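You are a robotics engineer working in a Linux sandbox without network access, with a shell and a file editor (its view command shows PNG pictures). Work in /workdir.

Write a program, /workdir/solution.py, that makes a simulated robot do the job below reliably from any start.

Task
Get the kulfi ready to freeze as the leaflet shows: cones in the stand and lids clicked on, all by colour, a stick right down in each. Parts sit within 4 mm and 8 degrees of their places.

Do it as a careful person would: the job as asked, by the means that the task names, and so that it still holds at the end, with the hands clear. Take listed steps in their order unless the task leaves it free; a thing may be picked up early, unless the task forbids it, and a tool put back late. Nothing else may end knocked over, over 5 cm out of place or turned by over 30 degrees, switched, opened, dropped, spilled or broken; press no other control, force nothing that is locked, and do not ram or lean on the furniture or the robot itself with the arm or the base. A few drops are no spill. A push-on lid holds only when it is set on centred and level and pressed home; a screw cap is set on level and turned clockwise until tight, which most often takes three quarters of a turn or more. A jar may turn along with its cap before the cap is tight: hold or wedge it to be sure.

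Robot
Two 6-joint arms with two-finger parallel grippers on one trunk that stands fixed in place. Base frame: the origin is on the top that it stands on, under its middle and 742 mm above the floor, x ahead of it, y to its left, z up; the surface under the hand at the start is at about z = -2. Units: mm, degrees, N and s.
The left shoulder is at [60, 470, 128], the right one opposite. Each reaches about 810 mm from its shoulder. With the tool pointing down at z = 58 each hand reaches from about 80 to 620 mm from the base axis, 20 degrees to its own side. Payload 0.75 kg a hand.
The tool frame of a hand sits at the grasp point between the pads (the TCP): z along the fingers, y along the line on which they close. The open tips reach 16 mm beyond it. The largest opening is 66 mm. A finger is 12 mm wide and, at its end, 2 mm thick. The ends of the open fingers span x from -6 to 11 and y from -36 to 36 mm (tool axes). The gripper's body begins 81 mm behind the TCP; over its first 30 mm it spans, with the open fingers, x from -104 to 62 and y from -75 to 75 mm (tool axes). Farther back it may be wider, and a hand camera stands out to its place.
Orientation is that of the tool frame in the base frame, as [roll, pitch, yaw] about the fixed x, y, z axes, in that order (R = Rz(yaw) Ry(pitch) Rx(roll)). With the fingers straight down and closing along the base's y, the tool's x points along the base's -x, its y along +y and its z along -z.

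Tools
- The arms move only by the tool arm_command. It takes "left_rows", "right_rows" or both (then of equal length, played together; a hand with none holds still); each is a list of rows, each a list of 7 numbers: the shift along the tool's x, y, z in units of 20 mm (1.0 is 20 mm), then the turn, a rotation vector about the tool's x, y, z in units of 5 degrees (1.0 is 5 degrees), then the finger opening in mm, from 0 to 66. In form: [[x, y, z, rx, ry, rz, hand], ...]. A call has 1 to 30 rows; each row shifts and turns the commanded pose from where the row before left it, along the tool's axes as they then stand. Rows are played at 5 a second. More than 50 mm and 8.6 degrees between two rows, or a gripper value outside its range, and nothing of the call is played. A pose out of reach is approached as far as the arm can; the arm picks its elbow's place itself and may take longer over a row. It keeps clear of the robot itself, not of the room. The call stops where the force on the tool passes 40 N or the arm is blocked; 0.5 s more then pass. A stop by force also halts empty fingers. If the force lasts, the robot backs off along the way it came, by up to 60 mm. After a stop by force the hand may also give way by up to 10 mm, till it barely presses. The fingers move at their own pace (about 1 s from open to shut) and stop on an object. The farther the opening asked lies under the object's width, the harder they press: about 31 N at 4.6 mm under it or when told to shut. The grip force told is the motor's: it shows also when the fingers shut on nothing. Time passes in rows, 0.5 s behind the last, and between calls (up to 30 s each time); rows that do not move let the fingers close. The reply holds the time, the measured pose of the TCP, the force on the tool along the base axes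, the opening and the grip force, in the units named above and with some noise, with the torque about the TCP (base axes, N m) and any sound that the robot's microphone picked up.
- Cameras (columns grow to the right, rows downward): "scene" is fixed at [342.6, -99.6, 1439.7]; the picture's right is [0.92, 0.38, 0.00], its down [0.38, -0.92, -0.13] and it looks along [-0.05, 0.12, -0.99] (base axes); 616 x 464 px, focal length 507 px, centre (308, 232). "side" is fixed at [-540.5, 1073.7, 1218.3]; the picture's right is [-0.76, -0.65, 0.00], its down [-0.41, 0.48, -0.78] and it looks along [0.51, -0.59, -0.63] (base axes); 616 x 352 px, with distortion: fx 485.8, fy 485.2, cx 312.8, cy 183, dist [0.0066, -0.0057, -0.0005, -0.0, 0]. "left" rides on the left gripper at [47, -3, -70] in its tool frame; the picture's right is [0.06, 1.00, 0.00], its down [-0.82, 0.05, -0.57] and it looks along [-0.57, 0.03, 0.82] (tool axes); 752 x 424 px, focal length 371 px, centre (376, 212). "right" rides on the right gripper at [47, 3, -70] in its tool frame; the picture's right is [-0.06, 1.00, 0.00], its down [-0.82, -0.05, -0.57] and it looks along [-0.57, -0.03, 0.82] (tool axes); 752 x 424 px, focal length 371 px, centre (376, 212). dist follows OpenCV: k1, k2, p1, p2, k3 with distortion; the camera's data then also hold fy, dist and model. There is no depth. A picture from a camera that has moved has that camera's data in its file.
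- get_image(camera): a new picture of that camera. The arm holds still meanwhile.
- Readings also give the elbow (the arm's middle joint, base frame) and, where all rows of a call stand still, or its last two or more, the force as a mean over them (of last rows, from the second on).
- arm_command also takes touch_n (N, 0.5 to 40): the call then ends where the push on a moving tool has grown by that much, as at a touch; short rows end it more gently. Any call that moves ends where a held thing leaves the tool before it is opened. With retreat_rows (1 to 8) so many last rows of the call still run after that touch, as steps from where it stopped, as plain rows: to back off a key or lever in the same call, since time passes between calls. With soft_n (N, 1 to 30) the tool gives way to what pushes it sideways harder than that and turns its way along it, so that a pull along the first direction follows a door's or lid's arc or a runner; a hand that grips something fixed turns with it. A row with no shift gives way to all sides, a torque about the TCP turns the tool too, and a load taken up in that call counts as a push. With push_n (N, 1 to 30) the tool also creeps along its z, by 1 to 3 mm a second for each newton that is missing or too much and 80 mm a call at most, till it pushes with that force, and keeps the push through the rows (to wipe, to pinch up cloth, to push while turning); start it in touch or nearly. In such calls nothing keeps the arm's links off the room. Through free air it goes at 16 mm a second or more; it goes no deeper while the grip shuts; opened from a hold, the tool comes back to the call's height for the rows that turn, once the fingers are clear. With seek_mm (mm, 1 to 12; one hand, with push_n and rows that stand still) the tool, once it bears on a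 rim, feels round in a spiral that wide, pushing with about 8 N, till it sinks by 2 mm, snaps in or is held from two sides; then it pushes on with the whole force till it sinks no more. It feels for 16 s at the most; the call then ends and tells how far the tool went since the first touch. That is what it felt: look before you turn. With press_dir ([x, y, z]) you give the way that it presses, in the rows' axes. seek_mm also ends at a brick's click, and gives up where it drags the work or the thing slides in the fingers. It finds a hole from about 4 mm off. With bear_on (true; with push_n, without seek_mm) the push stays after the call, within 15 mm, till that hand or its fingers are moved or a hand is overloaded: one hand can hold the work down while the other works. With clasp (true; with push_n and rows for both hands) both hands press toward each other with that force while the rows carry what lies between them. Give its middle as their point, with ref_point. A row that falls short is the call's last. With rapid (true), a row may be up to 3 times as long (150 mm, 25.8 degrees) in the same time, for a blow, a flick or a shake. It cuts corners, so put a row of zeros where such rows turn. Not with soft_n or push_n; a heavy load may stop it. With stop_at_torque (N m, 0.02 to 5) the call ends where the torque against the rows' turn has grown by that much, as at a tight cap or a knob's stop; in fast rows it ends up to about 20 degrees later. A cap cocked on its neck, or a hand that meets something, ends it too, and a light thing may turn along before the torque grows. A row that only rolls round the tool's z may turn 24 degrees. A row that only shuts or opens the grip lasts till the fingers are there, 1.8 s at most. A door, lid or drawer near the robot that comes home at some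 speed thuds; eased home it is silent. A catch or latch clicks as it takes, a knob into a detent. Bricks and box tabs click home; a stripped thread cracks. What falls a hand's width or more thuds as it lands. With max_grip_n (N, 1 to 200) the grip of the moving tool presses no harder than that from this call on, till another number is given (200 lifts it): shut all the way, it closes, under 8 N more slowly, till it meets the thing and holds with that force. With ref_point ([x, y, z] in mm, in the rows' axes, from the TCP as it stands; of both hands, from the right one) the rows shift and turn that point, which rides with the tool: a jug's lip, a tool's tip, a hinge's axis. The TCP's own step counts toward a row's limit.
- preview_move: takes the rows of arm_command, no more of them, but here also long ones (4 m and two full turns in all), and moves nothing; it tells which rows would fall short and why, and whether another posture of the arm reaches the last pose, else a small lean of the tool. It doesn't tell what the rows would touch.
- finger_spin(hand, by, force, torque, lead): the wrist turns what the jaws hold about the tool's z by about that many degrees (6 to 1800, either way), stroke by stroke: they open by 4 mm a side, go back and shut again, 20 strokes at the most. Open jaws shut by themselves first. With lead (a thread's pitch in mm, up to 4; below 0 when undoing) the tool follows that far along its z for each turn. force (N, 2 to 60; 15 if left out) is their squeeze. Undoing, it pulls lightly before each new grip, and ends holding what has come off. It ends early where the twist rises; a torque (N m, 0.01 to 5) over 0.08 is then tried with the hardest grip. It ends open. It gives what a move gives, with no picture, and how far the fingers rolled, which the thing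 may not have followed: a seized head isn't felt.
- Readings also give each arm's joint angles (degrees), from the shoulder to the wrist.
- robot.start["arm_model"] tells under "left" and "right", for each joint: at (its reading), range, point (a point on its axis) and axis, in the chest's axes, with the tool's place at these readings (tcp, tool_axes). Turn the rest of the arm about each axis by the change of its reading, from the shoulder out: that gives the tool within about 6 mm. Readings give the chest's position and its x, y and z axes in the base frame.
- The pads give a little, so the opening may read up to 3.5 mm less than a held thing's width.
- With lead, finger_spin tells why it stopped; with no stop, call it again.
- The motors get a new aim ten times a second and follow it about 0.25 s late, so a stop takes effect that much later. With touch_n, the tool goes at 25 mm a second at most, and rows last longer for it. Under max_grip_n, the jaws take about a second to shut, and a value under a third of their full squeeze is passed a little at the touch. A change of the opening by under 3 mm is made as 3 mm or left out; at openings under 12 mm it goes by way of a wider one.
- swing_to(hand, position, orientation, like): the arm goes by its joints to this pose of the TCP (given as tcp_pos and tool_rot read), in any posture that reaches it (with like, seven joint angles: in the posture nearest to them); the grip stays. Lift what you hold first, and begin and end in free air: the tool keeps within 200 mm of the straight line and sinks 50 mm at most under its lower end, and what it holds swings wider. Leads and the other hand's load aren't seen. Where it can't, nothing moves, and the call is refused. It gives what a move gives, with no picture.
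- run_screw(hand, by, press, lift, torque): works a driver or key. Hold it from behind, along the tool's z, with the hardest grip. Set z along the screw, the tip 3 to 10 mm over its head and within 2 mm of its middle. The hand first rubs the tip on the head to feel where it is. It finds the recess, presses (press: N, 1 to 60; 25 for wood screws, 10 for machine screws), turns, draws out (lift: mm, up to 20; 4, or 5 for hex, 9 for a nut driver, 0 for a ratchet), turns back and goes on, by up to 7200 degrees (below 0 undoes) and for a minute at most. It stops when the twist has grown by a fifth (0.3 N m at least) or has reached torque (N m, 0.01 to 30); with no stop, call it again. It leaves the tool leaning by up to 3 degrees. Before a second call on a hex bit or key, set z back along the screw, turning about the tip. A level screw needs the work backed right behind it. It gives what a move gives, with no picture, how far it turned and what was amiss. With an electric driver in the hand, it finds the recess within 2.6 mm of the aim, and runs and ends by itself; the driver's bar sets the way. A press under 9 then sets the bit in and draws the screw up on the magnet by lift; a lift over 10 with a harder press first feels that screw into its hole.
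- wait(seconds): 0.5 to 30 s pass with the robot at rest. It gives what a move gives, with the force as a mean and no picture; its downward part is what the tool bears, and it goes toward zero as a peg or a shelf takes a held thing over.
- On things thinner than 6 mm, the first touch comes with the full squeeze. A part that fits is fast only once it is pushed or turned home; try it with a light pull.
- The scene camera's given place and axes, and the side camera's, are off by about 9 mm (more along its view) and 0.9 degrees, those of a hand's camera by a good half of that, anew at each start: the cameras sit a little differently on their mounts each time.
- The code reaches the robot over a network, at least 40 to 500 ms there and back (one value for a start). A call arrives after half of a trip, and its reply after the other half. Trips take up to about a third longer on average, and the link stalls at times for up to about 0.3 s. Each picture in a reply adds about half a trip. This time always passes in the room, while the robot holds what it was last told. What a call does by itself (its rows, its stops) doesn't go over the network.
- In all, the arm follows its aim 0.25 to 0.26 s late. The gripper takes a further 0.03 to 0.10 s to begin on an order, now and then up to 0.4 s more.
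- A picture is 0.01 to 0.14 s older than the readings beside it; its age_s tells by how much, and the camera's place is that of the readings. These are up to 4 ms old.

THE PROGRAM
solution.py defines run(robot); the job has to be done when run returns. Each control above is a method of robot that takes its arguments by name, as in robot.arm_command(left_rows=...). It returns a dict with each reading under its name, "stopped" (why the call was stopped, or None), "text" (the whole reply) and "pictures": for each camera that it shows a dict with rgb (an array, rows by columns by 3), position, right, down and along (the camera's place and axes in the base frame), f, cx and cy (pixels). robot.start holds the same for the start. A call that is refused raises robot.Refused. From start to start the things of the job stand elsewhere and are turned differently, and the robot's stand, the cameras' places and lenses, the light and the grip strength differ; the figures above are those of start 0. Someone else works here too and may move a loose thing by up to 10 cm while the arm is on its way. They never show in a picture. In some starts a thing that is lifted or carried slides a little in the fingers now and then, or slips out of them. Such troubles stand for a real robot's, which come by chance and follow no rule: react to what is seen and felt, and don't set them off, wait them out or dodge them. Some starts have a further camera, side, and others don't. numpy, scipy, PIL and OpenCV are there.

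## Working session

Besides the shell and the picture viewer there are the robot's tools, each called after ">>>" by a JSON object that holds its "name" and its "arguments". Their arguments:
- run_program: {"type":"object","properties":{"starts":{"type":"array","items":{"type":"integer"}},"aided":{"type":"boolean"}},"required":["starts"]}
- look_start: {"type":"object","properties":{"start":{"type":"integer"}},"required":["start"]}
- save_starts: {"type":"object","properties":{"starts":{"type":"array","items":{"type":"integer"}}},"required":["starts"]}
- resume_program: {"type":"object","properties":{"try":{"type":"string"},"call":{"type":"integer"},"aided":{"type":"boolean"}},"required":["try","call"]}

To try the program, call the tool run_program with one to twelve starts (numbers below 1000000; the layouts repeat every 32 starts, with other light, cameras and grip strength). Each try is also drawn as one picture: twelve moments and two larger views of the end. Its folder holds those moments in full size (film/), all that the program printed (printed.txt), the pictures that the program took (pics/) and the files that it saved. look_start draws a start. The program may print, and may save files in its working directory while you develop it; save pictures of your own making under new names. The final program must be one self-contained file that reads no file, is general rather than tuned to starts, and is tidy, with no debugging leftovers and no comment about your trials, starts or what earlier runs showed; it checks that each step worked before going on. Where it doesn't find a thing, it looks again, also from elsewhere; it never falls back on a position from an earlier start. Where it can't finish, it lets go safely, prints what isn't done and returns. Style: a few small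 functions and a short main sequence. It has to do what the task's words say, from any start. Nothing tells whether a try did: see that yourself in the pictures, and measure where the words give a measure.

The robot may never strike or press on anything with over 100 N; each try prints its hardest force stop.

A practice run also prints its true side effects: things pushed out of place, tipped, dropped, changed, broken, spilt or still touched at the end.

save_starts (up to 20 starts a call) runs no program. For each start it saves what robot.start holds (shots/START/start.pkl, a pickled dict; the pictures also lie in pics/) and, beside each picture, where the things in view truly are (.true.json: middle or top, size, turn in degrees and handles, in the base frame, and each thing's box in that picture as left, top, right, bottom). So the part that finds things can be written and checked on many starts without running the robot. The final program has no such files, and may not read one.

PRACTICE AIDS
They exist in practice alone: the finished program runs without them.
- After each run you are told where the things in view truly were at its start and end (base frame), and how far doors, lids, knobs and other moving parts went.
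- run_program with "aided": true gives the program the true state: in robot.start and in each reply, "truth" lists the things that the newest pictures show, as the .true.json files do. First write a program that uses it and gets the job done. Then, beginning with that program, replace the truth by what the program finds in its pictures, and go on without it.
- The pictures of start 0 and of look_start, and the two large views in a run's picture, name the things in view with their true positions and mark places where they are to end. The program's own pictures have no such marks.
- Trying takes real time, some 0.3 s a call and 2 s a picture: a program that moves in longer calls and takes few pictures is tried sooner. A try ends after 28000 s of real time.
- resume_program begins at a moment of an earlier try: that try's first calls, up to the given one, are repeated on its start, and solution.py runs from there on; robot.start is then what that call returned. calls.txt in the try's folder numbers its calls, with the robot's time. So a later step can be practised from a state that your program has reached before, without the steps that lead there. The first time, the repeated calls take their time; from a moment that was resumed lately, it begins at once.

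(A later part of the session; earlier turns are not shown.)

```bash
cd /workdir && ls && cat mk.sh && wc src/* && cat src/a_geo.py src/b_vis.py
```

```text
dev
mk.sh
pics
runs
shots
solution.py
src
src_old
start0
#!/bin/bash
# mk.sh [experiment] : development build; mk.sh final : clean build
cd /workdir
if [ "$1" = final ]; then cat src/*.py > solution.py; else cat src/*.py $1 dev/hook.py > solution.py; fi
python -c "import solution" && wc -l solution.py
  137   757  5177 src/a_geo.py
  225  1792 13139 src/b_vis.py
  290  1848 14864 src/c_arm.py
  339  2040 15466 src/d_job.py
  991  6437 48646 total
"""Kulfi job: cones into the stand, lids clicked on, a stick down in each, all by colour."""
from contextlib import suppress
from copy import copy
from dataclasses import dataclass, replace
from itertools import combinations, product

import cv2
import numpy as np
from scipy.optimize import linear_sum_assignment
from scipy.spatial.distance import cdist
from scipy.spatial.transform import Rotation

# ---------------------------------------------------------------- geometry (mm, degrees)

X, Y, Z = np.eye(3)
inv = np.linalg.inv


def norm(v):
    return np.linalg.norm(v, axis=-1)


def unit(v):
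    return v / np.maximum(norm(v), 1e-9)[..., None]


def shift(p):
    """Pose (or stack of poses) that moves by p."""
    p = np.asarray(p, float)
    pose = np.tile(np.eye(4), p.shape[:-1] + (1, 1))
    pose[..., :3, 3] = p
    return pose


def turn(axis, angle):
    """Pose (or stack of poses) that turns about axis 0, 1 or 2."""
    a, i, j = np.radians(angle), (axis + 1) % 3, (axis + 2) % 3
    pose = np.tile(np.eye(4), np.shape(a) + (1, 1))
    pose[..., i, i] = pose[..., j, j] = np.cos(a)
    pose[..., j, i], pose[..., i, j] = np.sin(a), -np.sin(a)
    return pose


def to_pose(step):
    """Pose of a shift and a rotation vector."""
    step = np.array(step, float)
    pose = shift(step[..., :3])
    pose[..., :3, :3] = Rotation.from_rotvec(step[..., 3:], degrees=True).as_matrix()
    return pose


def to_step(pose):
    spin = Rotation.from_matrix(pose[..., :3, :3]).as_rotvec(degrees=True)
    return np.concatenate([pose[..., :3, 3], spin], -1)


def apply(pose, points):
    points = np.asarray(points, float)
    if points.ndim == 1:
        return pose[..., :3, :3] @ points + pose[..., :3, 3]
    return points @ np.swapaxes(pose[..., :3, :3], -1, -2) + pose[..., None, :3, 3]


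def along(axis, origin):
    """Pose with its z on the axis and its y level."""
    z = unit(axis)
    return shift(origin) @ turn(2, heading(z)) @ turn(1, np.degrees(np.arccos(np.clip(z[..., 2], -1, 1))))


def heading(v):
    return np.degrees(np.arctan2(v[..., 1], v[..., 0]))


def lean(pose):
    return np.degrees(np.arccos(np.clip(pose[..., 2, 2], -1, 1)))


def grid(*axes):
    return [a.ravel() for a in np.meshgrid(*axes, indexing="ij")]


# ---------------------------------------------------------------- arm model

LOW = np.array([-175, -104, 22, -175, 12, -175.0])
HIGH = np.array([175, 70, 160, 175, 126, 175.0])
UPPER_ARM, CRANK, FOREARM, HAND = 305.85, 11.23, 300.0, 199.75
FRICTION = np.array([0.15, 0.55, 0.39, 0.16, 0.2, 0.18])  # how far short of its command each joint stops
SAG = np.array([0, 0.2, 0.09, 0.6, 0.3, 0])  # degrees for each N m of the arm's weight
STIFFNESS = np.array([43, 265, 227, 78, 37, 10])  # N m for each radian
# Expected size of an arm's errors: camera mount, joint zeros, footing, give under gravity.
ERROR_SIZE = np.r_[6, 6, 6, 0.4, 0.4, 0.4, 2, 1.5, 1.5, 3, 3, 3, 4, 4, 3, 0.4, 0.4, 0.05, 0.3, 0.5, 0.5]


def forward(q):
    """Elbow, wrist and tool poses, seen from the shoulder."""
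    q = np.moveaxis(q, -1, 0)
    elbow = turn(2, q[0]) @ turn(1, q[1] + CRANK) @ shift(UPPER_ARM * Z)
    wrist = elbow @ turn(1, q[2] - CRANK) @ shift(FOREARM * Z)
    return elbow, wrist, wrist @ turn(2, q[3]) @ turn(1, q[4]) @ turn(2, q[5]) @ shift(HAND * Z)


def inverse(tool):
    """Joint angles for tool poses seen from the shoulder; out of reach, the elbow is under its limit."""
    wrist = apply(tool, -HAND * Z)
    cos = np.clip((norm(wrist) ** 2 - UPPER_ARM ** 2 - FOREARM ** 2) / (2 * UPPER_ARM * FOREARM), -1, 1)
    bend = np.arccos(cos)
    upper = np.arctan2(norm(wrist[..., :2]), wrist[..., 2]) - np.arctan2(FOREARM * np.sin(bend), UPPER_ARM + FOREARM * cos)
    m = turn(1, -np.degrees(upper + bend)) @ turn(2, -heading(wrist)) @ tool
    q = [np.radians(heading(wrist)), upper, bend, np.arctan2(m[..., 1, 2], m[..., 0, 2]),
         np.arccos(np.clip(m[..., 2, 2], -1, 1)), np.arctan2(m[..., 2, 1], -m[..., 2, 0])]
    return np.degrees(np.stack(q, -1)) + [0, -CRANK, CRANK, 0, 0, 0]


def load(q):
    """The torque of the arm's weight on each joint."""
    a = np.radians(np.moveaxis(q, -1, 0))
    sin, cos = np.sin(a[1] + a[2]), np.cos(a[1] + a[2])
    elbow = 3.5 * sin + 0.7 * (cos * np.cos(a[3]) * np.sin(a[4]) + sin * np.cos(a[4]))
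    return np.stack([0 * sin, elbow + 5.9 * np.sin(a[1] + 0.2), elbow, -0.7 * sin * np.sin(a[3]) * np.sin(a[4]),
                     0.7 * (cos * np.sin(a[4]) + sin * np.cos(a[3]) * np.cos(a[4])), 0 * sin], -1)


def joint_error(q, errors):
    """How far the links truly stand from the motors' readings."""
    return errors[6:12] + (load(q) - [0, 5, 3.5, 0, 0, 0]) * np.r_[0, errors[17:], 0]


def command(q, ways=0):
    """What to command for the joints to reach these readings, each coming in its way (-1 to 1)."""
    torque = load(q)
    return q + ways * (FRICTION + np.abs(torque) * [0, 0.09, 0, 0, 0, 0]) - SAG * torque


def pressing(q, force):
    """What to add to a command for the tool to press down with that force."""
    levers = (forward(q + np.eye(6) * np.degrees(1e-3))[2] - forward(q)[2])[:, 2, 3]
    return np.degrees(-force * levers / STIFFNESS)


def solve(residual, sizes, rounds=4):
    """Values of about the given sizes that make the residual small, heeding outliers little."""
    x, steps = np.zeros(len(sizes)), np.eye(len(sizes))
    for _ in range(rounds):
        r = residual(x * sizes)
        slope = np.array([(residual((x + 1e-3 * step) * sizes) - r) / 1e-3 for step in steps])
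        weight = 1 / (1 + (r / max(1, 2 * np.median(np.abs(np.r_[r, 0])))) ** 2)
        x -= np.linalg.solve(slope * weight @ slope.T + steps, slope * weight @ r + x)
    return x * sizes


# ---------------------------------------------------------------- the parts

HUES = {"blue": -139, "pink": -18, "green": 118, "brown": 21, "orange": 23}
FILLING_HUES = [43, -2, 74, 23, 39]
HOLES = dict(zip(HUES, np.array([[-77.5, 29.9, 0], [-38.75, -34.9, 0], [0, 29.9, 0], [38.75, -34.9, 0], [77.5, 29.9, 0]])))
STAND_SIZE = np.array([230, 150, 54.0])
PROFILES = {  # round the outside of each turned part, from below: radius, height, whether a line shows there
    "ring": [(40, -1.5, 0), (25.1, -1.5, 1), (25, 0, 0), (19.3, 0, 0), (18.6, -3.5, 0), (20, -3.5, 0)],
    "cone": [(0, 0, 0), (12.4, 0, 1), (19.2, 60.5, 1), (20.1, 69.6, 1), (19.7, 85, 0), (19.4, 76.8, 1), (5.65, 76.8, 1), (3.6, 72, 0)],
    "lid": [(0, 0, 0), (23.6, 0, 1), (23.4, 15.7, 1), (7.7, 15.7, 1), (7.6, 22, 1), (5.4, 22, 1), (4, 17, 0)],
    "stick": [(0, 0, 0), (1.9, 0, 0), (3, 2.2, 0), (3, 132.8, 0), (1.9, 135, 0), (0, 135, 0)],
}
ROUND = turn(2, np.arange(3.75, 360, 7.5))[:, :3, 0]
MIDDLE = {"stand": 0, "ring": 0, "cone": 70, "lid": 11, "stick": 110}


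@dataclass(eq=False)
class Thing:
    kind: str
    colour: str
    pose: np.ndarray
    support: float = 0.0  # the share of its outline that the pictures bear out
    sunk: float = 0.0  # how much of its height is hidden in what it stands in
    clicked: bool = False
    done: bool = False

    @property
    def middle(self):
        return apply(self.pose, MIDDLE[self.kind] * Z)

    @property
    def filling_up(self):
        return self.kind == "cone" and lean(self.pose) < 45


def outline(kind, eye):
    """Places and directions of the edges of a part, seen from eye, all in its own frame."""
    if kind == "stand":
        return np.concatenate([outline("ring", eye - hole) + np.r_[hole, 0, 0, 0] for hole in HOLES.values()])
    r, z, line = np.array(PROFILES[kind], float).T
    dr, dz = np.diff(r), np.diff(z)
    out = apply(turn(2, heading(eye)), ROUND)
    facing = dz[:, None] * (out @ eye - r[:-1, None]) - (dr * (eye[2] - z[:-1]))[:, None] > 0
    edges, lip = [], np.flatnonzero(z == z.max())[-1]
    for i in range(1, len(r) - 1):
        convex = dr[i - 1] * dz[i] > dz[i - 1] * dr[i]
        seen = (facing[i - 1] != facing[i]) & convex | facing[i - 1] & facing[i] & bool(line[i])
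        if i > lip:
            share = (z[lip] - z[i]) / max(eye[2] - z[i], 1)
            seen &= norm((r[i] * out * (1 - share) + eye * share)[:, :2]) < r[lip]
        edges.append(np.c_[r[i] * out + z[i] * Z, np.cross(Z, out)][seen][::2 if 4 < r[i] < 10 else 1])
    for i in np.flatnonzero(dz > 5):
        cos = (r[i] + dr[i] / dz[i] * (eye[2] - z[i])) / max(norm(eye[:2]), 1e-6)
        for sign in (-1, 1) if abs(cos) < 1 else ():
            ends = np.outer(r[i:i + 2], turn(2, heading(eye) + sign * np.degrees(np.arccos(cos)))[:3, 0]) + np.outer(z[i:i + 2], Z)
            edges.append([[*p, *unit(ends[1] - ends[0])] for p in np.linspace(*ends, int(dz[i] / 3) + 2)[1:-1]])
    return np.concatenate(edges)


# ---------------------------------------------------------------- pictures

OPPONENT = np.float32([[0.25, 0.25, 0.25], [1, -0.5, -0.5], [0, 0.866, -0.866]])
LOOSE = np.array([5, 5, 5, 4, 4, 4.0])  # how far a fit may shift and turn a thing, in its own axes


def sample(image, pixels):
    if not pixels.size:
        return np.zeros(pixels.shape[:2] + image.shape[2:])
    return cv2.remap(image, np.float32(pixels), None, cv2.INTER_LINEAR, borderValue=(np.nan,) * 3)


class View:
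    """A hand camera's picture in brightness and two colour axes, with the fingers blanked."""

    def __init__(self, picture, camera, hands, zoom=1):
        self.rgb = cv2.resize(picture["rgb"], None, fx=zoom, fy=zoom, interpolation=cv2.INTER_AREA)
        self.camera, self.eye = camera, camera[:3, 3]
        self.f, self.centre = picture["f"] * zoom, np.array([picture["cx"], picture["cy"]]) * zoom - 0.5
        self.image = cv2.GaussianBlur(np.float32(self.rgb), (0, 0), 0.7) @ OPPONENT.T
        dark = np.uint8(cv2.blur(self.rgb, (3, 3)).max(2) < 75)
        fingers = np.zeros_like(dark)
        for (tool, opening), side in product(hands, (-1, 1)):
            corners = [[x, side * (opening / 2 + y), z] for z, wide, thick in ((19, 9, 6), (-25, 15, 30), (-45, 18, 48))
                       for x in (-wide, wide) for y in (-3, thick)]
            cv2.fillConvexPoly(fingers, cv2.convexHull(np.int32(self.project(apply(tool, corners)))), 1)
        self.image[cv2.dilate(fingers & dark, np.ones((5, 5), np.uint8)) > 0] = np.nan
        gx, gy = (cv2.Sobel(self.image, -1, *order, scale=1 / 8) for order in ((1, 0), (0, 1)))
        xx, xy, yy = (gx * gx).sum(2), (gx * gy).sum(2), (gy * gy).sum(2)
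        self.grain = np.dstack([xx - yy, 2 * xy]) / (xx + yy + 12)[..., None]  # edge direction, as a doubled angle

    def project(self, points, shifts=None):
        """Pixels of the points; with shifts, of each point under each shift."""
        local = (points - self.eye) @ self.camera[:3, :3]
        x, y, z = local.T if shifts is None else np.float32(local).T[..., None] + np.float32(shifts @ self.camera[:3, :3]).T[:, None]
        scale = self.f / np.maximum(z, 1)
        return np.stack([x * scale + float(self.centre[0]), y * scale + float(self.centre[1])], -1)

    def past(self, things, wanted):
        """This view with all that stands in front of the wanted thing blanked."""
        view, hidden = copy(self), np.zeros(self.rgb.shape[:2], np.uint8)
        for thing in things:
            if norm(thing.middle - self.eye) < norm(wanted.middle - self.eye) and apply(inv(self.camera), thing.middle)[2] > 70:
                body = np.concatenate([ROUND * (r + 1) + Z * max(z, thing.sunk) for r, z, _ in PROFILES[thing.kind][1:]])
                cv2.fillConvexPoly(hidden, cv2.convexHull(np.int32(self.project(apply(thing.pose, body)))), 1)
        view.image, view.grain = (np.where(hidden[..., None], np.float32("nan"), layer) for layer in (self.image, self.grain))
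        return view

    def paint(self, thing, shifts):
        """Picture values round the thing's coloured face."""
        (r0, z0, _), (r1, z1, _) = PROFILES[thing.kind][5:7] if thing.filling_up else PROFILES[thing.kind][2:4]
        points = apply(thing.pose, ROUND[::3] * (r0 + r1) / 2 + Z * (z0 + z1) / 2)
        normals = unit(ROUND[::3] * (z1 - z0) - Z * (r1 - r0)) @ thing.pose[:3, :3].T
        return sample(self.image, self.project(points[(unit(self.eye - points) * normals).sum(1) > 0.2], shifts))

    def expect(self, thing):
        """The thing's edge points in the room, and their normals in the picture."""
        edges = outline(thing.kind, apply(inv(thing.pose), self.eye))
        edges = edges[edges[:, 2] > thing.sunk] if thing.sunk else edges
        points, ahead = apply(thing.pose, edges[:, :3]), apply(thing.pose, edges[:, :3] + edges[:, 3:])
        return points, unit(self.project(ahead) - self.project(points))[:, ::-1] * [1, -1]

    def agreement(self, pixels, normals):
        """1 where an edge with that normal runs, about 0 elsewhere, nan out of sight."""
        grain, (nx, ny) = sample(self.grain, pixels), normals.T[..., None]
        return grain[..., 0] * (nx * nx - ny * ny) + grain[..., 1] * 2 * nx * ny

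    def match(self, thing, reach, offset):
        """Edge points with the pixels and normals of the edges found near them, and how many were in sight."""
        points, normals = self.expect(thing)
        pixels, steps = self.project(points) + offset, np.arange(-reach - 1, reach + 1.1, 0.5)
        lines = pixels[:, None] + normals[:, None] * steps[:, None]
        strip, agree = sample(self.image, lines), self.agreement(lines, normals)[:, 2:-2]
        slope = norm(strip[:, 2:] - strip[:, :-2])
        a, b, c = slope[:, :-2], slope[:, 1:-1], slope[:, 2:]
        merit = np.where((b >= a) & (b > c) & (agree > 0.2), np.sqrt(b) / (1 + (2 * steps[2:-2] / reach) ** 2), 0)
        found = np.flatnonzero(merit.any(1))
        best = found, merit.argmax(1)[found]
        peak = steps[2:-2][best[1]] + (a - c)[best] / (a - 2 * b + c)[best] / 4
        return points[found], pixels[found] + normals[found] * peak[:, None], normals[found], np.isfinite(agree).all(1).sum()


def fit(thing, views, freedom, reaches=(6, 4, 3, 2)):
    """The thing, moved to where its outline lies on the edges in the views; each view may be a little off."""
    thing, offsets = replace(thing), np.zeros((len(views), 2))
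    start, pivot = thing.pose, thing.pose @ shift(MIDDLE[thing.kind] * Z)

    def misses(x):
        moved = pivot @ to_pose(x[:6]) @ inv(pivot) @ start @ inv(thing.pose)
        return np.concatenate([((view.project(apply(moved, points)) + offset - pixels) * normals).sum(1) / 0.6
                               for view, offset, (points, pixels, normals, _) in zip(views, x[6:].reshape(-1, 2), matches)])

    for reach in reaches:
        matches = [view.match(thing, reach, offset) for view, offset in zip(views, offsets)]
        x = solve(misses, np.r_[freedom, [1.0 * (len(views) > 1)] * offsets.size])
        thing.support = np.sum(np.abs(misses(x)) < 1.7) / (sum(match[3] for match in matches) + 15)
        thing.pose, offsets = pivot @ to_pose(x[:6]) @ inv(pivot) @ start, x[6:].reshape(-1, 2)
    return thing


def sweep(thing, views, half):
    """The thing, slid level by up to half to the places where the views show its outline with a colour in it."""
    ticks = np.arange(-half, half + 0.1, 1 if half < 20 else 2)
    shifts, (score, count) = np.c_[*grid(ticks, ticks, 0)], np.zeros((2, len(ticks), len(ticks)))
    light, a, b = np.concatenate([view.paint(thing, shifts) for view in views]).T
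    coloured = (half < 20 or thing.filling_up) | ((a * a + b * b > (10 + 0.2 * light) ** 2).sum(1) > 0.4 * np.isfinite(light).sum(1))
    for view in views if coloured.any() else ():
        (points, normals), part = view.expect(thing), np.zeros_like(score)
        agree = view.agreement(view.project(points[::2], shifts[coloured]), normals[::2])
        part.flat[coloured] = np.nansum(agree, 0)
        count.flat[coloured] += np.isfinite(agree).sum(0)
        score += 0.3 * part + 0.7 * cv2.dilate(part, np.ones((3, 3)))
    score *= (count > 0) / (count + 20)
    peaks = np.flatnonzero((score == cv2.dilate(score, np.ones((9, 9)))) & (score > 0.1))
    return [replace(thing, pose=shift(shifts[i]) @ thing.pose, support=score.flat[i]) for i in peaks]


def shade(thing, views):
    """Brightness, strength and hue of the colour that the views show on the thing."""
    values = np.concatenate([view.paint(thing, np.zeros((1, 3)))[:, 0] for view in views])
    colour = np.nanmedian(np.r_[values, [[0, 0, 0]]], 0)
    return colour[0], norm(colour[1:]), heading(colour[1:])


def distinct(things, gap):
    """The things, the clearest first, without those that lie within gap of a clearer one."""
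    kept = []
    for thing in sorted(things, key=lambda thing: -thing.support)[:150]:
        if all(norm(thing.middle - other.middle) > gap for other in kept):
            kept.append(thing)
    return kept


def search(rests, views, centre, half, freedom=LOOSE):
    """What the views show within half of the centre, lying about like one of the rests; the clearest first."""
    count = int(np.ceil(half / 36))
    ticks = (np.arange(count) * 2 + 1) * half / count - half
    rough = [thing for tile in np.c_[*grid(ticks, ticks, 0)] + centre for rest in rests for thing in
             sweep(replace(rest, pose=shift((tile - rest.middle) * [1, 1, 0]) @ rest.pose), views, half / count + 1)]
    return distinct([fit(thing, views, freedom) for thing in distinct(rough, 3)[:5 * count]], 25)


def find_stand(view, near, half):
    """The stand, from at least two of the rings whose hues can't be mistaken."""
    rings = [replace(ring, colour=colour) for ring in search([Thing("ring", None, shift(near))], [view], near, half + 85)
             for colour in ("blue", "pink", "green") if ring.support > 0.5 and abs(shade(ring, [view])[2] - HUES[colour]) < 22]
    stands = []
    for a, b in combinations(rings[:4], 2):
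        holes, pixels = [HOLES[a.colour], HOLES[b.colour]], view.project(np.array([a.middle, b.middle]))
        pose = shift(a.middle) @ turn(2, heading(b.middle - a.middle) - heading(holes[1] - holes[0])) @ shift(-holes[0])
        x = solve(lambda x: (view.project(apply(pose @ to_pose(x), holes)) - pixels).ravel(), 2 * LOOSE)
        stands.append(fit(Thing("stand", None, pose @ to_pose(x)), [view], 2 * LOOSE, (6, 5, 4, 3, 2)))
    return max((stand for stand in stands if stand.support > 0.75), key=lambda stand: stand.support, default=None)
```

```bash
cd /workdir && cat src/c_arm.py
```

```text
# ---------------------------------------------------------------- keeping clear

BLOCKED = 1000  # the cost of a posture that can't be taken
BODY = np.array([[x, y, -101, 20] for x, y in [(0, -55), (0, -30), (0, 0), (0, 30), (0, 55), (30, 0)]]
                + [[x, y, -100, 22] for x in (-32, -58, -84) for y in (-10, 10)]
                + [[51, 0, -77, 15], [-60, 0, -130, 35], [0, 0, -140, 42], [0, 0, -200, 42]], float)


def hand_balls(opening):
    """Balls (x, y, z, radius) in the tool frame that fill the hand, the fingertips first."""
    finger = [(3, 1, 13, 3), (3, 3, 5, 4.5), (3, 5, -5, 6), (3, 8, -18, 9), (2, 12, -36, 13), (0, 17, -62, 19)]
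    return np.r_[[[a * x, b * (opening / 2 + y), z, r] for x, y, z, r in finger for a in (-1, 1) for b in (-1, 1)], BODY]


def bulk(kind):
    """Radius and height of a part."""
    return np.max(PROFILES[kind][1:], 0)[:2]


def outside(*excess):
    """Signed distance from a box, given how far a point lies beyond each pair of its faces."""
    return norm(np.maximum(np.stack(excess, -1), 0)) + np.minimum(np.max(excess, 0), 0)


class Room:
    """What is known of the work place."""

    def __init__(self):
        self.stand, self.things, self.surveyed = None, [], False

    @property
    def table(self):
        return self.stand.pose[2, 3] - STAND_SIZE[2] if self.stand else 0

    def parts(self, kind, colour=None):
        return [thing for thing in self.things if thing.kind == kind and colour in (None, thing.colour)]

    def parts_gap(self, points, ignore=()):
        gap = np.full(points.shape[:-1], 300.0) if self.surveyed else points[..., 2] - 135
        for thing in self.things:
            if thing not in ignore:
                local, (radius, height) = apply(inv(thing.pose), points), bulk(thing.kind)
                gap = np.minimum(gap, outside(norm(local[..., :2]) - radius, np.abs(local[..., 2] - height / 2) - height / 2))
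        if self.stand and self.stand not in ignore:
            local = apply(shift(STAND_SIZE * Z / 2) @ inv(self.stand.pose), points)
            gap = np.minimum(gap, outside(*np.moveaxis(np.abs(local) - STAND_SIZE / 2, -1, 0)))
        return gap

    def gap(self, balls, ignore):
        """Free space round each ball. The leaflet stands somewhere behind a slope, which therefore counts softly."""
        x, y, z, r = np.moveaxis(balls, -1, 0)
        table = z - self.table + np.where(r > 14, -12, 12)
        pole, wall = np.hypot(x, y) - 50, y + 565
        off_axis = np.hypot(x - 60, np.abs(y) - 470)
        feet = [outside(off_axis - 75, z - 160), outside(off_axis - np.where(r > 14, 124, 111), z - 100),
                outside(x - 150, 372 - np.abs(y), z - 15)]
        leaflet = outside(0.88 * (490 - x) + 0.47 * z, np.abs(y) - 240, z - 290) - r
        hard = np.min([self.parts_gap(balls[..., :3], ignore), table, pole, wall, *feet], 0) - r
        return np.minimum(hard, np.maximum(leaflet, leaflet / 5 + 12))


# ---------------------------------------------------------------- moving an arm

OPEN = 66.0


class Trouble(Exception):
    """A step went wrong in a way that a fresh look and a new try may mend."""


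def tool_steps(q):
    poses = forward(q)[2]
    return to_step(inv(poses[:-1]) @ poses[1:])


def row_lengths(q, pace, spin):
    """How many rows it takes from each posture to the next."""
    steps = tool_steps(q)
    return np.maximum(norm(steps[:, :3]) / pace, norm(steps[:, 3:]) / spin)


def cheapest(cost):
    if cost.min() >= BLOCKED:
        raise Trouble("the arm has no room there")
    return cost.argmin()


class Arm:
    def __init__(self, robot, hand, room):
        self.robot, self.hand, self.room, self.other = robot, hand, room, None
        self.side = 1 if hand == "left" else -1
        self.shoulder = np.array([60, 470 * self.side, 128.0])
        self.errors, self.opening, self.held, self.hold = np.zeros(len(ERROR_SIZE)), OPEN, None, None
        self.mishaps, self.heard = [], ""  # postures in which the present part gave trouble; replies since last cleared
        self.note(robot.start)
        self.aim = self.q - [0, 0.8, 0.4, 0, 0, 0]
        picture = robot.start["pictures"][hand]
        camera = shift(picture["position"])
        camera[:3, :3] = np.c_[picture["right"], picture["down"], picture["along"]]
        self.mount = to_pose(to_step(inv(self.tool) @ camera))

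    def note(self, reply):
        self.width = reply[self.hand + "_grip_width"]
        roll, pitch, yaw = reply[self.hand + "_tool_rot"]
        self.q = inverse(shift(reply[self.hand + "_tcp_pos"] - self.shoulder) @ turn(2, yaw) @ turn(1, pitch) @ turn(0, roll))
        if self.held:
            self.held.pose = self.tool @ self.hold

    def links(self, q, errors=None):
        """Where elbow, wrist and tool truly are at these joint readings."""
        errors = self.errors if errors is None else errors
        foot = shift(self.shoulder) @ to_pose(np.r_[errors[12:17], 0])
        return [foot @ pose for pose in forward(q + joint_error(q, errors))]

    def joints(self, tool):
        q = inverse(inv(shift(self.shoulder) @ to_pose(np.r_[self.errors[12:17], 0])) @ tool)
        return q - joint_error(q - joint_error(q, self.errors), self.errors)

    @property
    def tool(self):
        return self.links(self.q)[2]

    @property
    def lens(self):
        return self.mount @ to_pose(self.errors[:6])

    def balls(self, q, opening):
        elbow, wrist, tool = self.links(q)
        hand = hand_balls(opening)
        if self.held:
            radius, height = bulk(self.held.kind)
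            size = min(radius, 8)
            spin, z = grid(np.arange(0, 360, 60 if radius > size else 360), np.linspace(size, height - size, int(height / 18) + 1))
            hand = np.r_[hand, np.c_[apply(self.hold, turn(2, spin)[:, :3, 0] * (radius - size) + np.outer(z, Z)), 0 * z + size]]
        forearm = np.linspace(elbow[..., :3, 3], wrist[..., :3, 3], 6, False, axis=-2)
        centres = np.concatenate([apply(tool, hand[:, :3]), forearm, apply(elbow, [[-58, 0, -12]])], -2)
        radii = np.r_[hand[:, 3], 55, 50, 35, 35, 35, 35, 35]
        return np.concatenate([centres, np.broadcast_to(radii[:, None], centres[..., :1].shape)], -1)

    def clearance(self, q, opening=None, ignore=()):
        """Free space round each ball of the arm, and last how far the wrist keeps from the shoulder's axis."""
        balls = self.balls(q, self.width if opening is None else opening)
        gap = self.room.gap(balls, [self.held, *ignore])
        others = self.other.balls(self.other.q, self.other.width)
        apart = (cdist(balls.reshape(-1, 4)[:, :3], others[:, :3]) - others[:, 3]).min(1).reshape(gap.shape)
        folded = norm(forward(q)[1][..., None, :2, 3]) - 120
        return np.concatenate([np.minimum(gap, apart - balls[..., 3] - 15), folded], -1)

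    def cost(self, q, opening=None, ignore=(), berth=7):
        """How awkward postures are: near joint limits, near obstacles, twisted, or like one that failed."""
        margin = np.minimum(q - LOW, HIGH - q).min(-1)
        cost, able = np.full(len(q), 3.0 * BLOCKED), margin > 0
        if able.any():
            gap = self.clearance(q[able], opening, ignore).min(-1)
            cost[able] = (BLOCKED * (gap < berth - 7) + 17 * berth * np.exp(-np.maximum(gap, -10) / berth)
                          + 20 * np.exp(-margin[able] / 8) + np.abs(q[able, 3]) / 8)
        return cost + sum(40 * np.exp(-norm(q - mishap) / 30) for mishap in self.mishaps)

    def send(self, aims, **options):
        """Command these joint angles one after the other, in rows that are short enough."""
        aims = np.r_[[self.aim], aims]
        counts = row_lengths(aims, 40, 7).astype(int) + 1
        aims = np.concatenate([*(np.linspace(a, b, n, False) for a, b, n in zip(aims, aims[1:], counts)), aims[-1:]])
        rows = np.c_[tool_steps(aims) / [20, 20, 20, 5, 5, 5], np.full(len(aims) - 1, self.opening)]
        for first in range(0, len(rows), 30):
            reply = self.robot.arm_command(**{self.hand + "_rows": rows[first:first + 30].round(5).tolist()}, **options)
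            self.note(reply)
            self.aim, self.heard = aims[:first + 31][-1], self.heard + reply["text"]
            if reply["stopped"] or "out of reach" in reply["text"]:
                self.aim = self.q.copy()
                raise Trouble(f"the {self.hand} arm fell short: {reply['stopped'] or 'out of reach'}")

    def play(self, path, push=None):
        """Follow joint readings. With a push (N, downward) the tool may touch; without, its miss corrects the aim."""
        path = np.r_[[self.q], path]
        ways = np.clip(np.diff(path, axis=0) / 0.06, -1, 1)
        aims = command(path, np.r_[0.6 * ways[:1], ways]) + np.linspace(0, pressing(path[-1], push or 0), len(path))
        self.send(np.r_[aims, aims[-1:]])
        if push is None:
            miss = self.q - path[-1]
            self.aim = self.aim + miss - 0.65 * np.clip(miss, -0.7, 0.7)

    def grip(self, opening, **options):
        self.opening = opening
        self.send([self.aim] * 2, **options)

    def slide(self, tool, pace=10, push=None):
        """Move the tool straight to a pose."""
        step = to_step(inv(self.tool) @ tool)
        count = int(max(norm(step[:3]) / pace, norm(step[3:]) / 4, (push or 0) / 6)) + 1
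        path = self.joints(self.tool @ to_pose(np.outer(np.arange(1, count + 1) / count, step)))
        self.play(np.clip(np.unwrap(np.r_[[self.q], path], period=360, axis=0)[1:], LOW - 4, HIGH + 2), push)

    def route(self, goal):
        """A short, clear way through joint space."""
        random, share = np.random.default_rng(0), np.linspace(0, 1, 41)[:, None]
        best = -np.inf, None
        for spread in (0, 3, 6, 10, 15, 20, 30):
            count = 16 if spread else 1
            bends = random.normal([0, -1, -0.3, 0, 1, 0], [0.4, 0.6, 0.8, 0.5, 0.8, 0.8], (2, count, 1, 6)) * spread
            paths = (self.q + share * (goal - self.q) + bends[0] * np.minimum(share / 0.15, (1 - share) / 0.85)
                     + bends[1] * np.minimum(share / 0.85, (1 - share) / 0.15))
            paths = np.clip(paths, np.minimum(LOW, self.q), np.maximum(HIGH, self.q))
            gap, places = self.clearance(paths), forward(paths)[2][..., None, :3, 3]
            need = np.minimum(*(gap[:, [end]] - 3 + 0.15 * norm(places - places[:, [end]]) for end in (0, -1)))
            spare = np.minimum((gap - np.minimum(need, 25)).min((1, 2)), 0) - norm(np.diff(places, axis=1)).sum((1, 2)) / 1e4
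            best = max(best, (spare.max(), paths[spare.argmax()]), key=lambda entry: entry[0])
            if best[0] > -1:
                break
        if best[0] < -20:
            raise Trouble(f"the {self.hand} arm finds no clear way")
        return best[1]

    def travel(self, goal):
        path = self.route(goal)
        care = np.clip(45 / (self.clearance(path)[1:, :-1].min(1).clip(0) + 15), 1, 2)
        rows = np.r_[0, np.cumsum(care * row_lengths(path, 28, 6))]
        marks = np.linspace(0, rows[-1], int(rows[-1]) + 2)[1:]
        marks = np.r_[marks[0] / 3, marks[:-1], rows[-1] - marks[0] / 3, rows[-1]]
        self.play(np.transpose([np.interp(marks, rows, joint) for joint in path.T]))

    def park(self):
        rest = np.array([-10 * self.side, -12, 75, 0, 90, 0])
        if norm(self.q - rest) > 5:
            self.travel(rest)

    def look(self, zoom=1):
        picture = self.robot.get_image(camera=self.hand)["pictures"][self.hand]
        return View(picture, self.tool @ self.lens, [(arm.tool, arm.width) for arm in (self, self.other)], zoom)

    def viewpoints(self, target, distance, way, slant, roll):
        """Postures that show the target above the fingers, from that compass way, slant and roll."""
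        eye = shift(target) @ turn(2, way) @ turn(1, slant) @ shift(np.multiply.outer(distance, Z))
        return self.joints(eye @ turn(2, roll) @ turn(0, 180) @ turn(1, 22) @ shift(-self.lens[:3, 3]))

    def go_best(self, q, cost, berth=7):
        self.travel(q[cheapest(cost + self.cost(q, berth=berth) + norm(q - self.q) / 20)])

    def look_at(self, target, distance, slant=30):
        """A view of the target from about that slant."""
        ways, slants, rolls = grid(np.arange(0, 360, 15), slant + np.array([-12, 0, 12]), np.arange(-180, 180, 30))
        self.go_best(self.viewpoints(target, distance, ways, slants, rolls), np.abs(slants - slant) / 2 + np.abs(rolls) / 15)
        return self.look()


# ---------------------------------------------------------------- learning the arms' errors

def spot_stand(arm):
    for x, y in [(330, -40), (330, 60), (330, -140), (240, -40), (420, -40), (330, 0)]:
        stand = find_stand(arm.look_at([x, y, 50], 340), np.array([x, y, 50.0]), 130)
        if stand:
            return replace(stand, pose=shift(stand.middle) @ turn(2, heading(stand.pose[:3, 0])))
    raise Trouble("the stand isn't to be seen")


def circle_stand(arm):
    """Look at the stand from all round; gives the joint readings and the stand's poses as the camera saw them."""
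    random, sightings, centre = np.random.default_rng(len(arm.mishaps)), [], arm.room.stand.middle
    arm.other.park()
    for twist in np.linspace(-165, 165, 14):
        q = arm.viewpoints(centre, *random.uniform([200, 0, 10, 0], [330, 360, 62, 360], (400, 4)).T)
        alike = sum(25 * np.exp(-norm(q[:, :5] - old[:5]) / 25) for old, _ in sightings)
        arm.go_best(q, np.abs(q[:, 5] - twist) + alike - np.abs(q[:, 3]) / 7)
        view = arm.look()
        seen = find_stand(view, centre, 70)
        if seen:
            sightings.append((arm.q, inv(view.camera) @ seen.pose))
    if len(sightings) < 8:
        raise Trouble("the stand was seen too seldom")
    return [*map(np.array, zip(*sightings))]


def calibrate(arm):
    """Learn where the hands, their cameras and the stand truly are, by making all sightings of the stand agree."""
    room, arms = arm.room, (arm, arm.other)
    arm.other.park()
    room.stand = spot_stand(arm)
    sightings = [circle_stand(arm) for arm in arms]

    def misses(x):
        return np.concatenate([to_step(inv(room.stand.pose @ to_pose(x[:6])) @ arm.links(q, errors)[2] @ arm.mount @ to_pose(errors[:6]) @ seen)
                               for arm, errors, (q, seen) in zip(arms, x[6:].reshape(2, -1), sightings)])

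    x = solve(lambda x: (misses(x) / [0.5, 0.5, 0.5, 0.25, 0.25, 0.12]).ravel(), np.r_[40, 40, 20, 0, 0, 8, ERROR_SIZE, ERROR_SIZE], 15)
    if np.mean(norm(misses(x)[:, :3]) < 2.5) < 0.85:
        raise Trouble("the sightings of the stand don't agree")
    room.stand.pose, (arm.errors, arm.other.errors) = room.stand.pose @ to_pose(x[:6]), x[6:].reshape(2, -1)
    room.things = [Thing("ring", colour, room.stand.pose @ shift(hole), done=True) for colour, hole in HOLES.items()]
```

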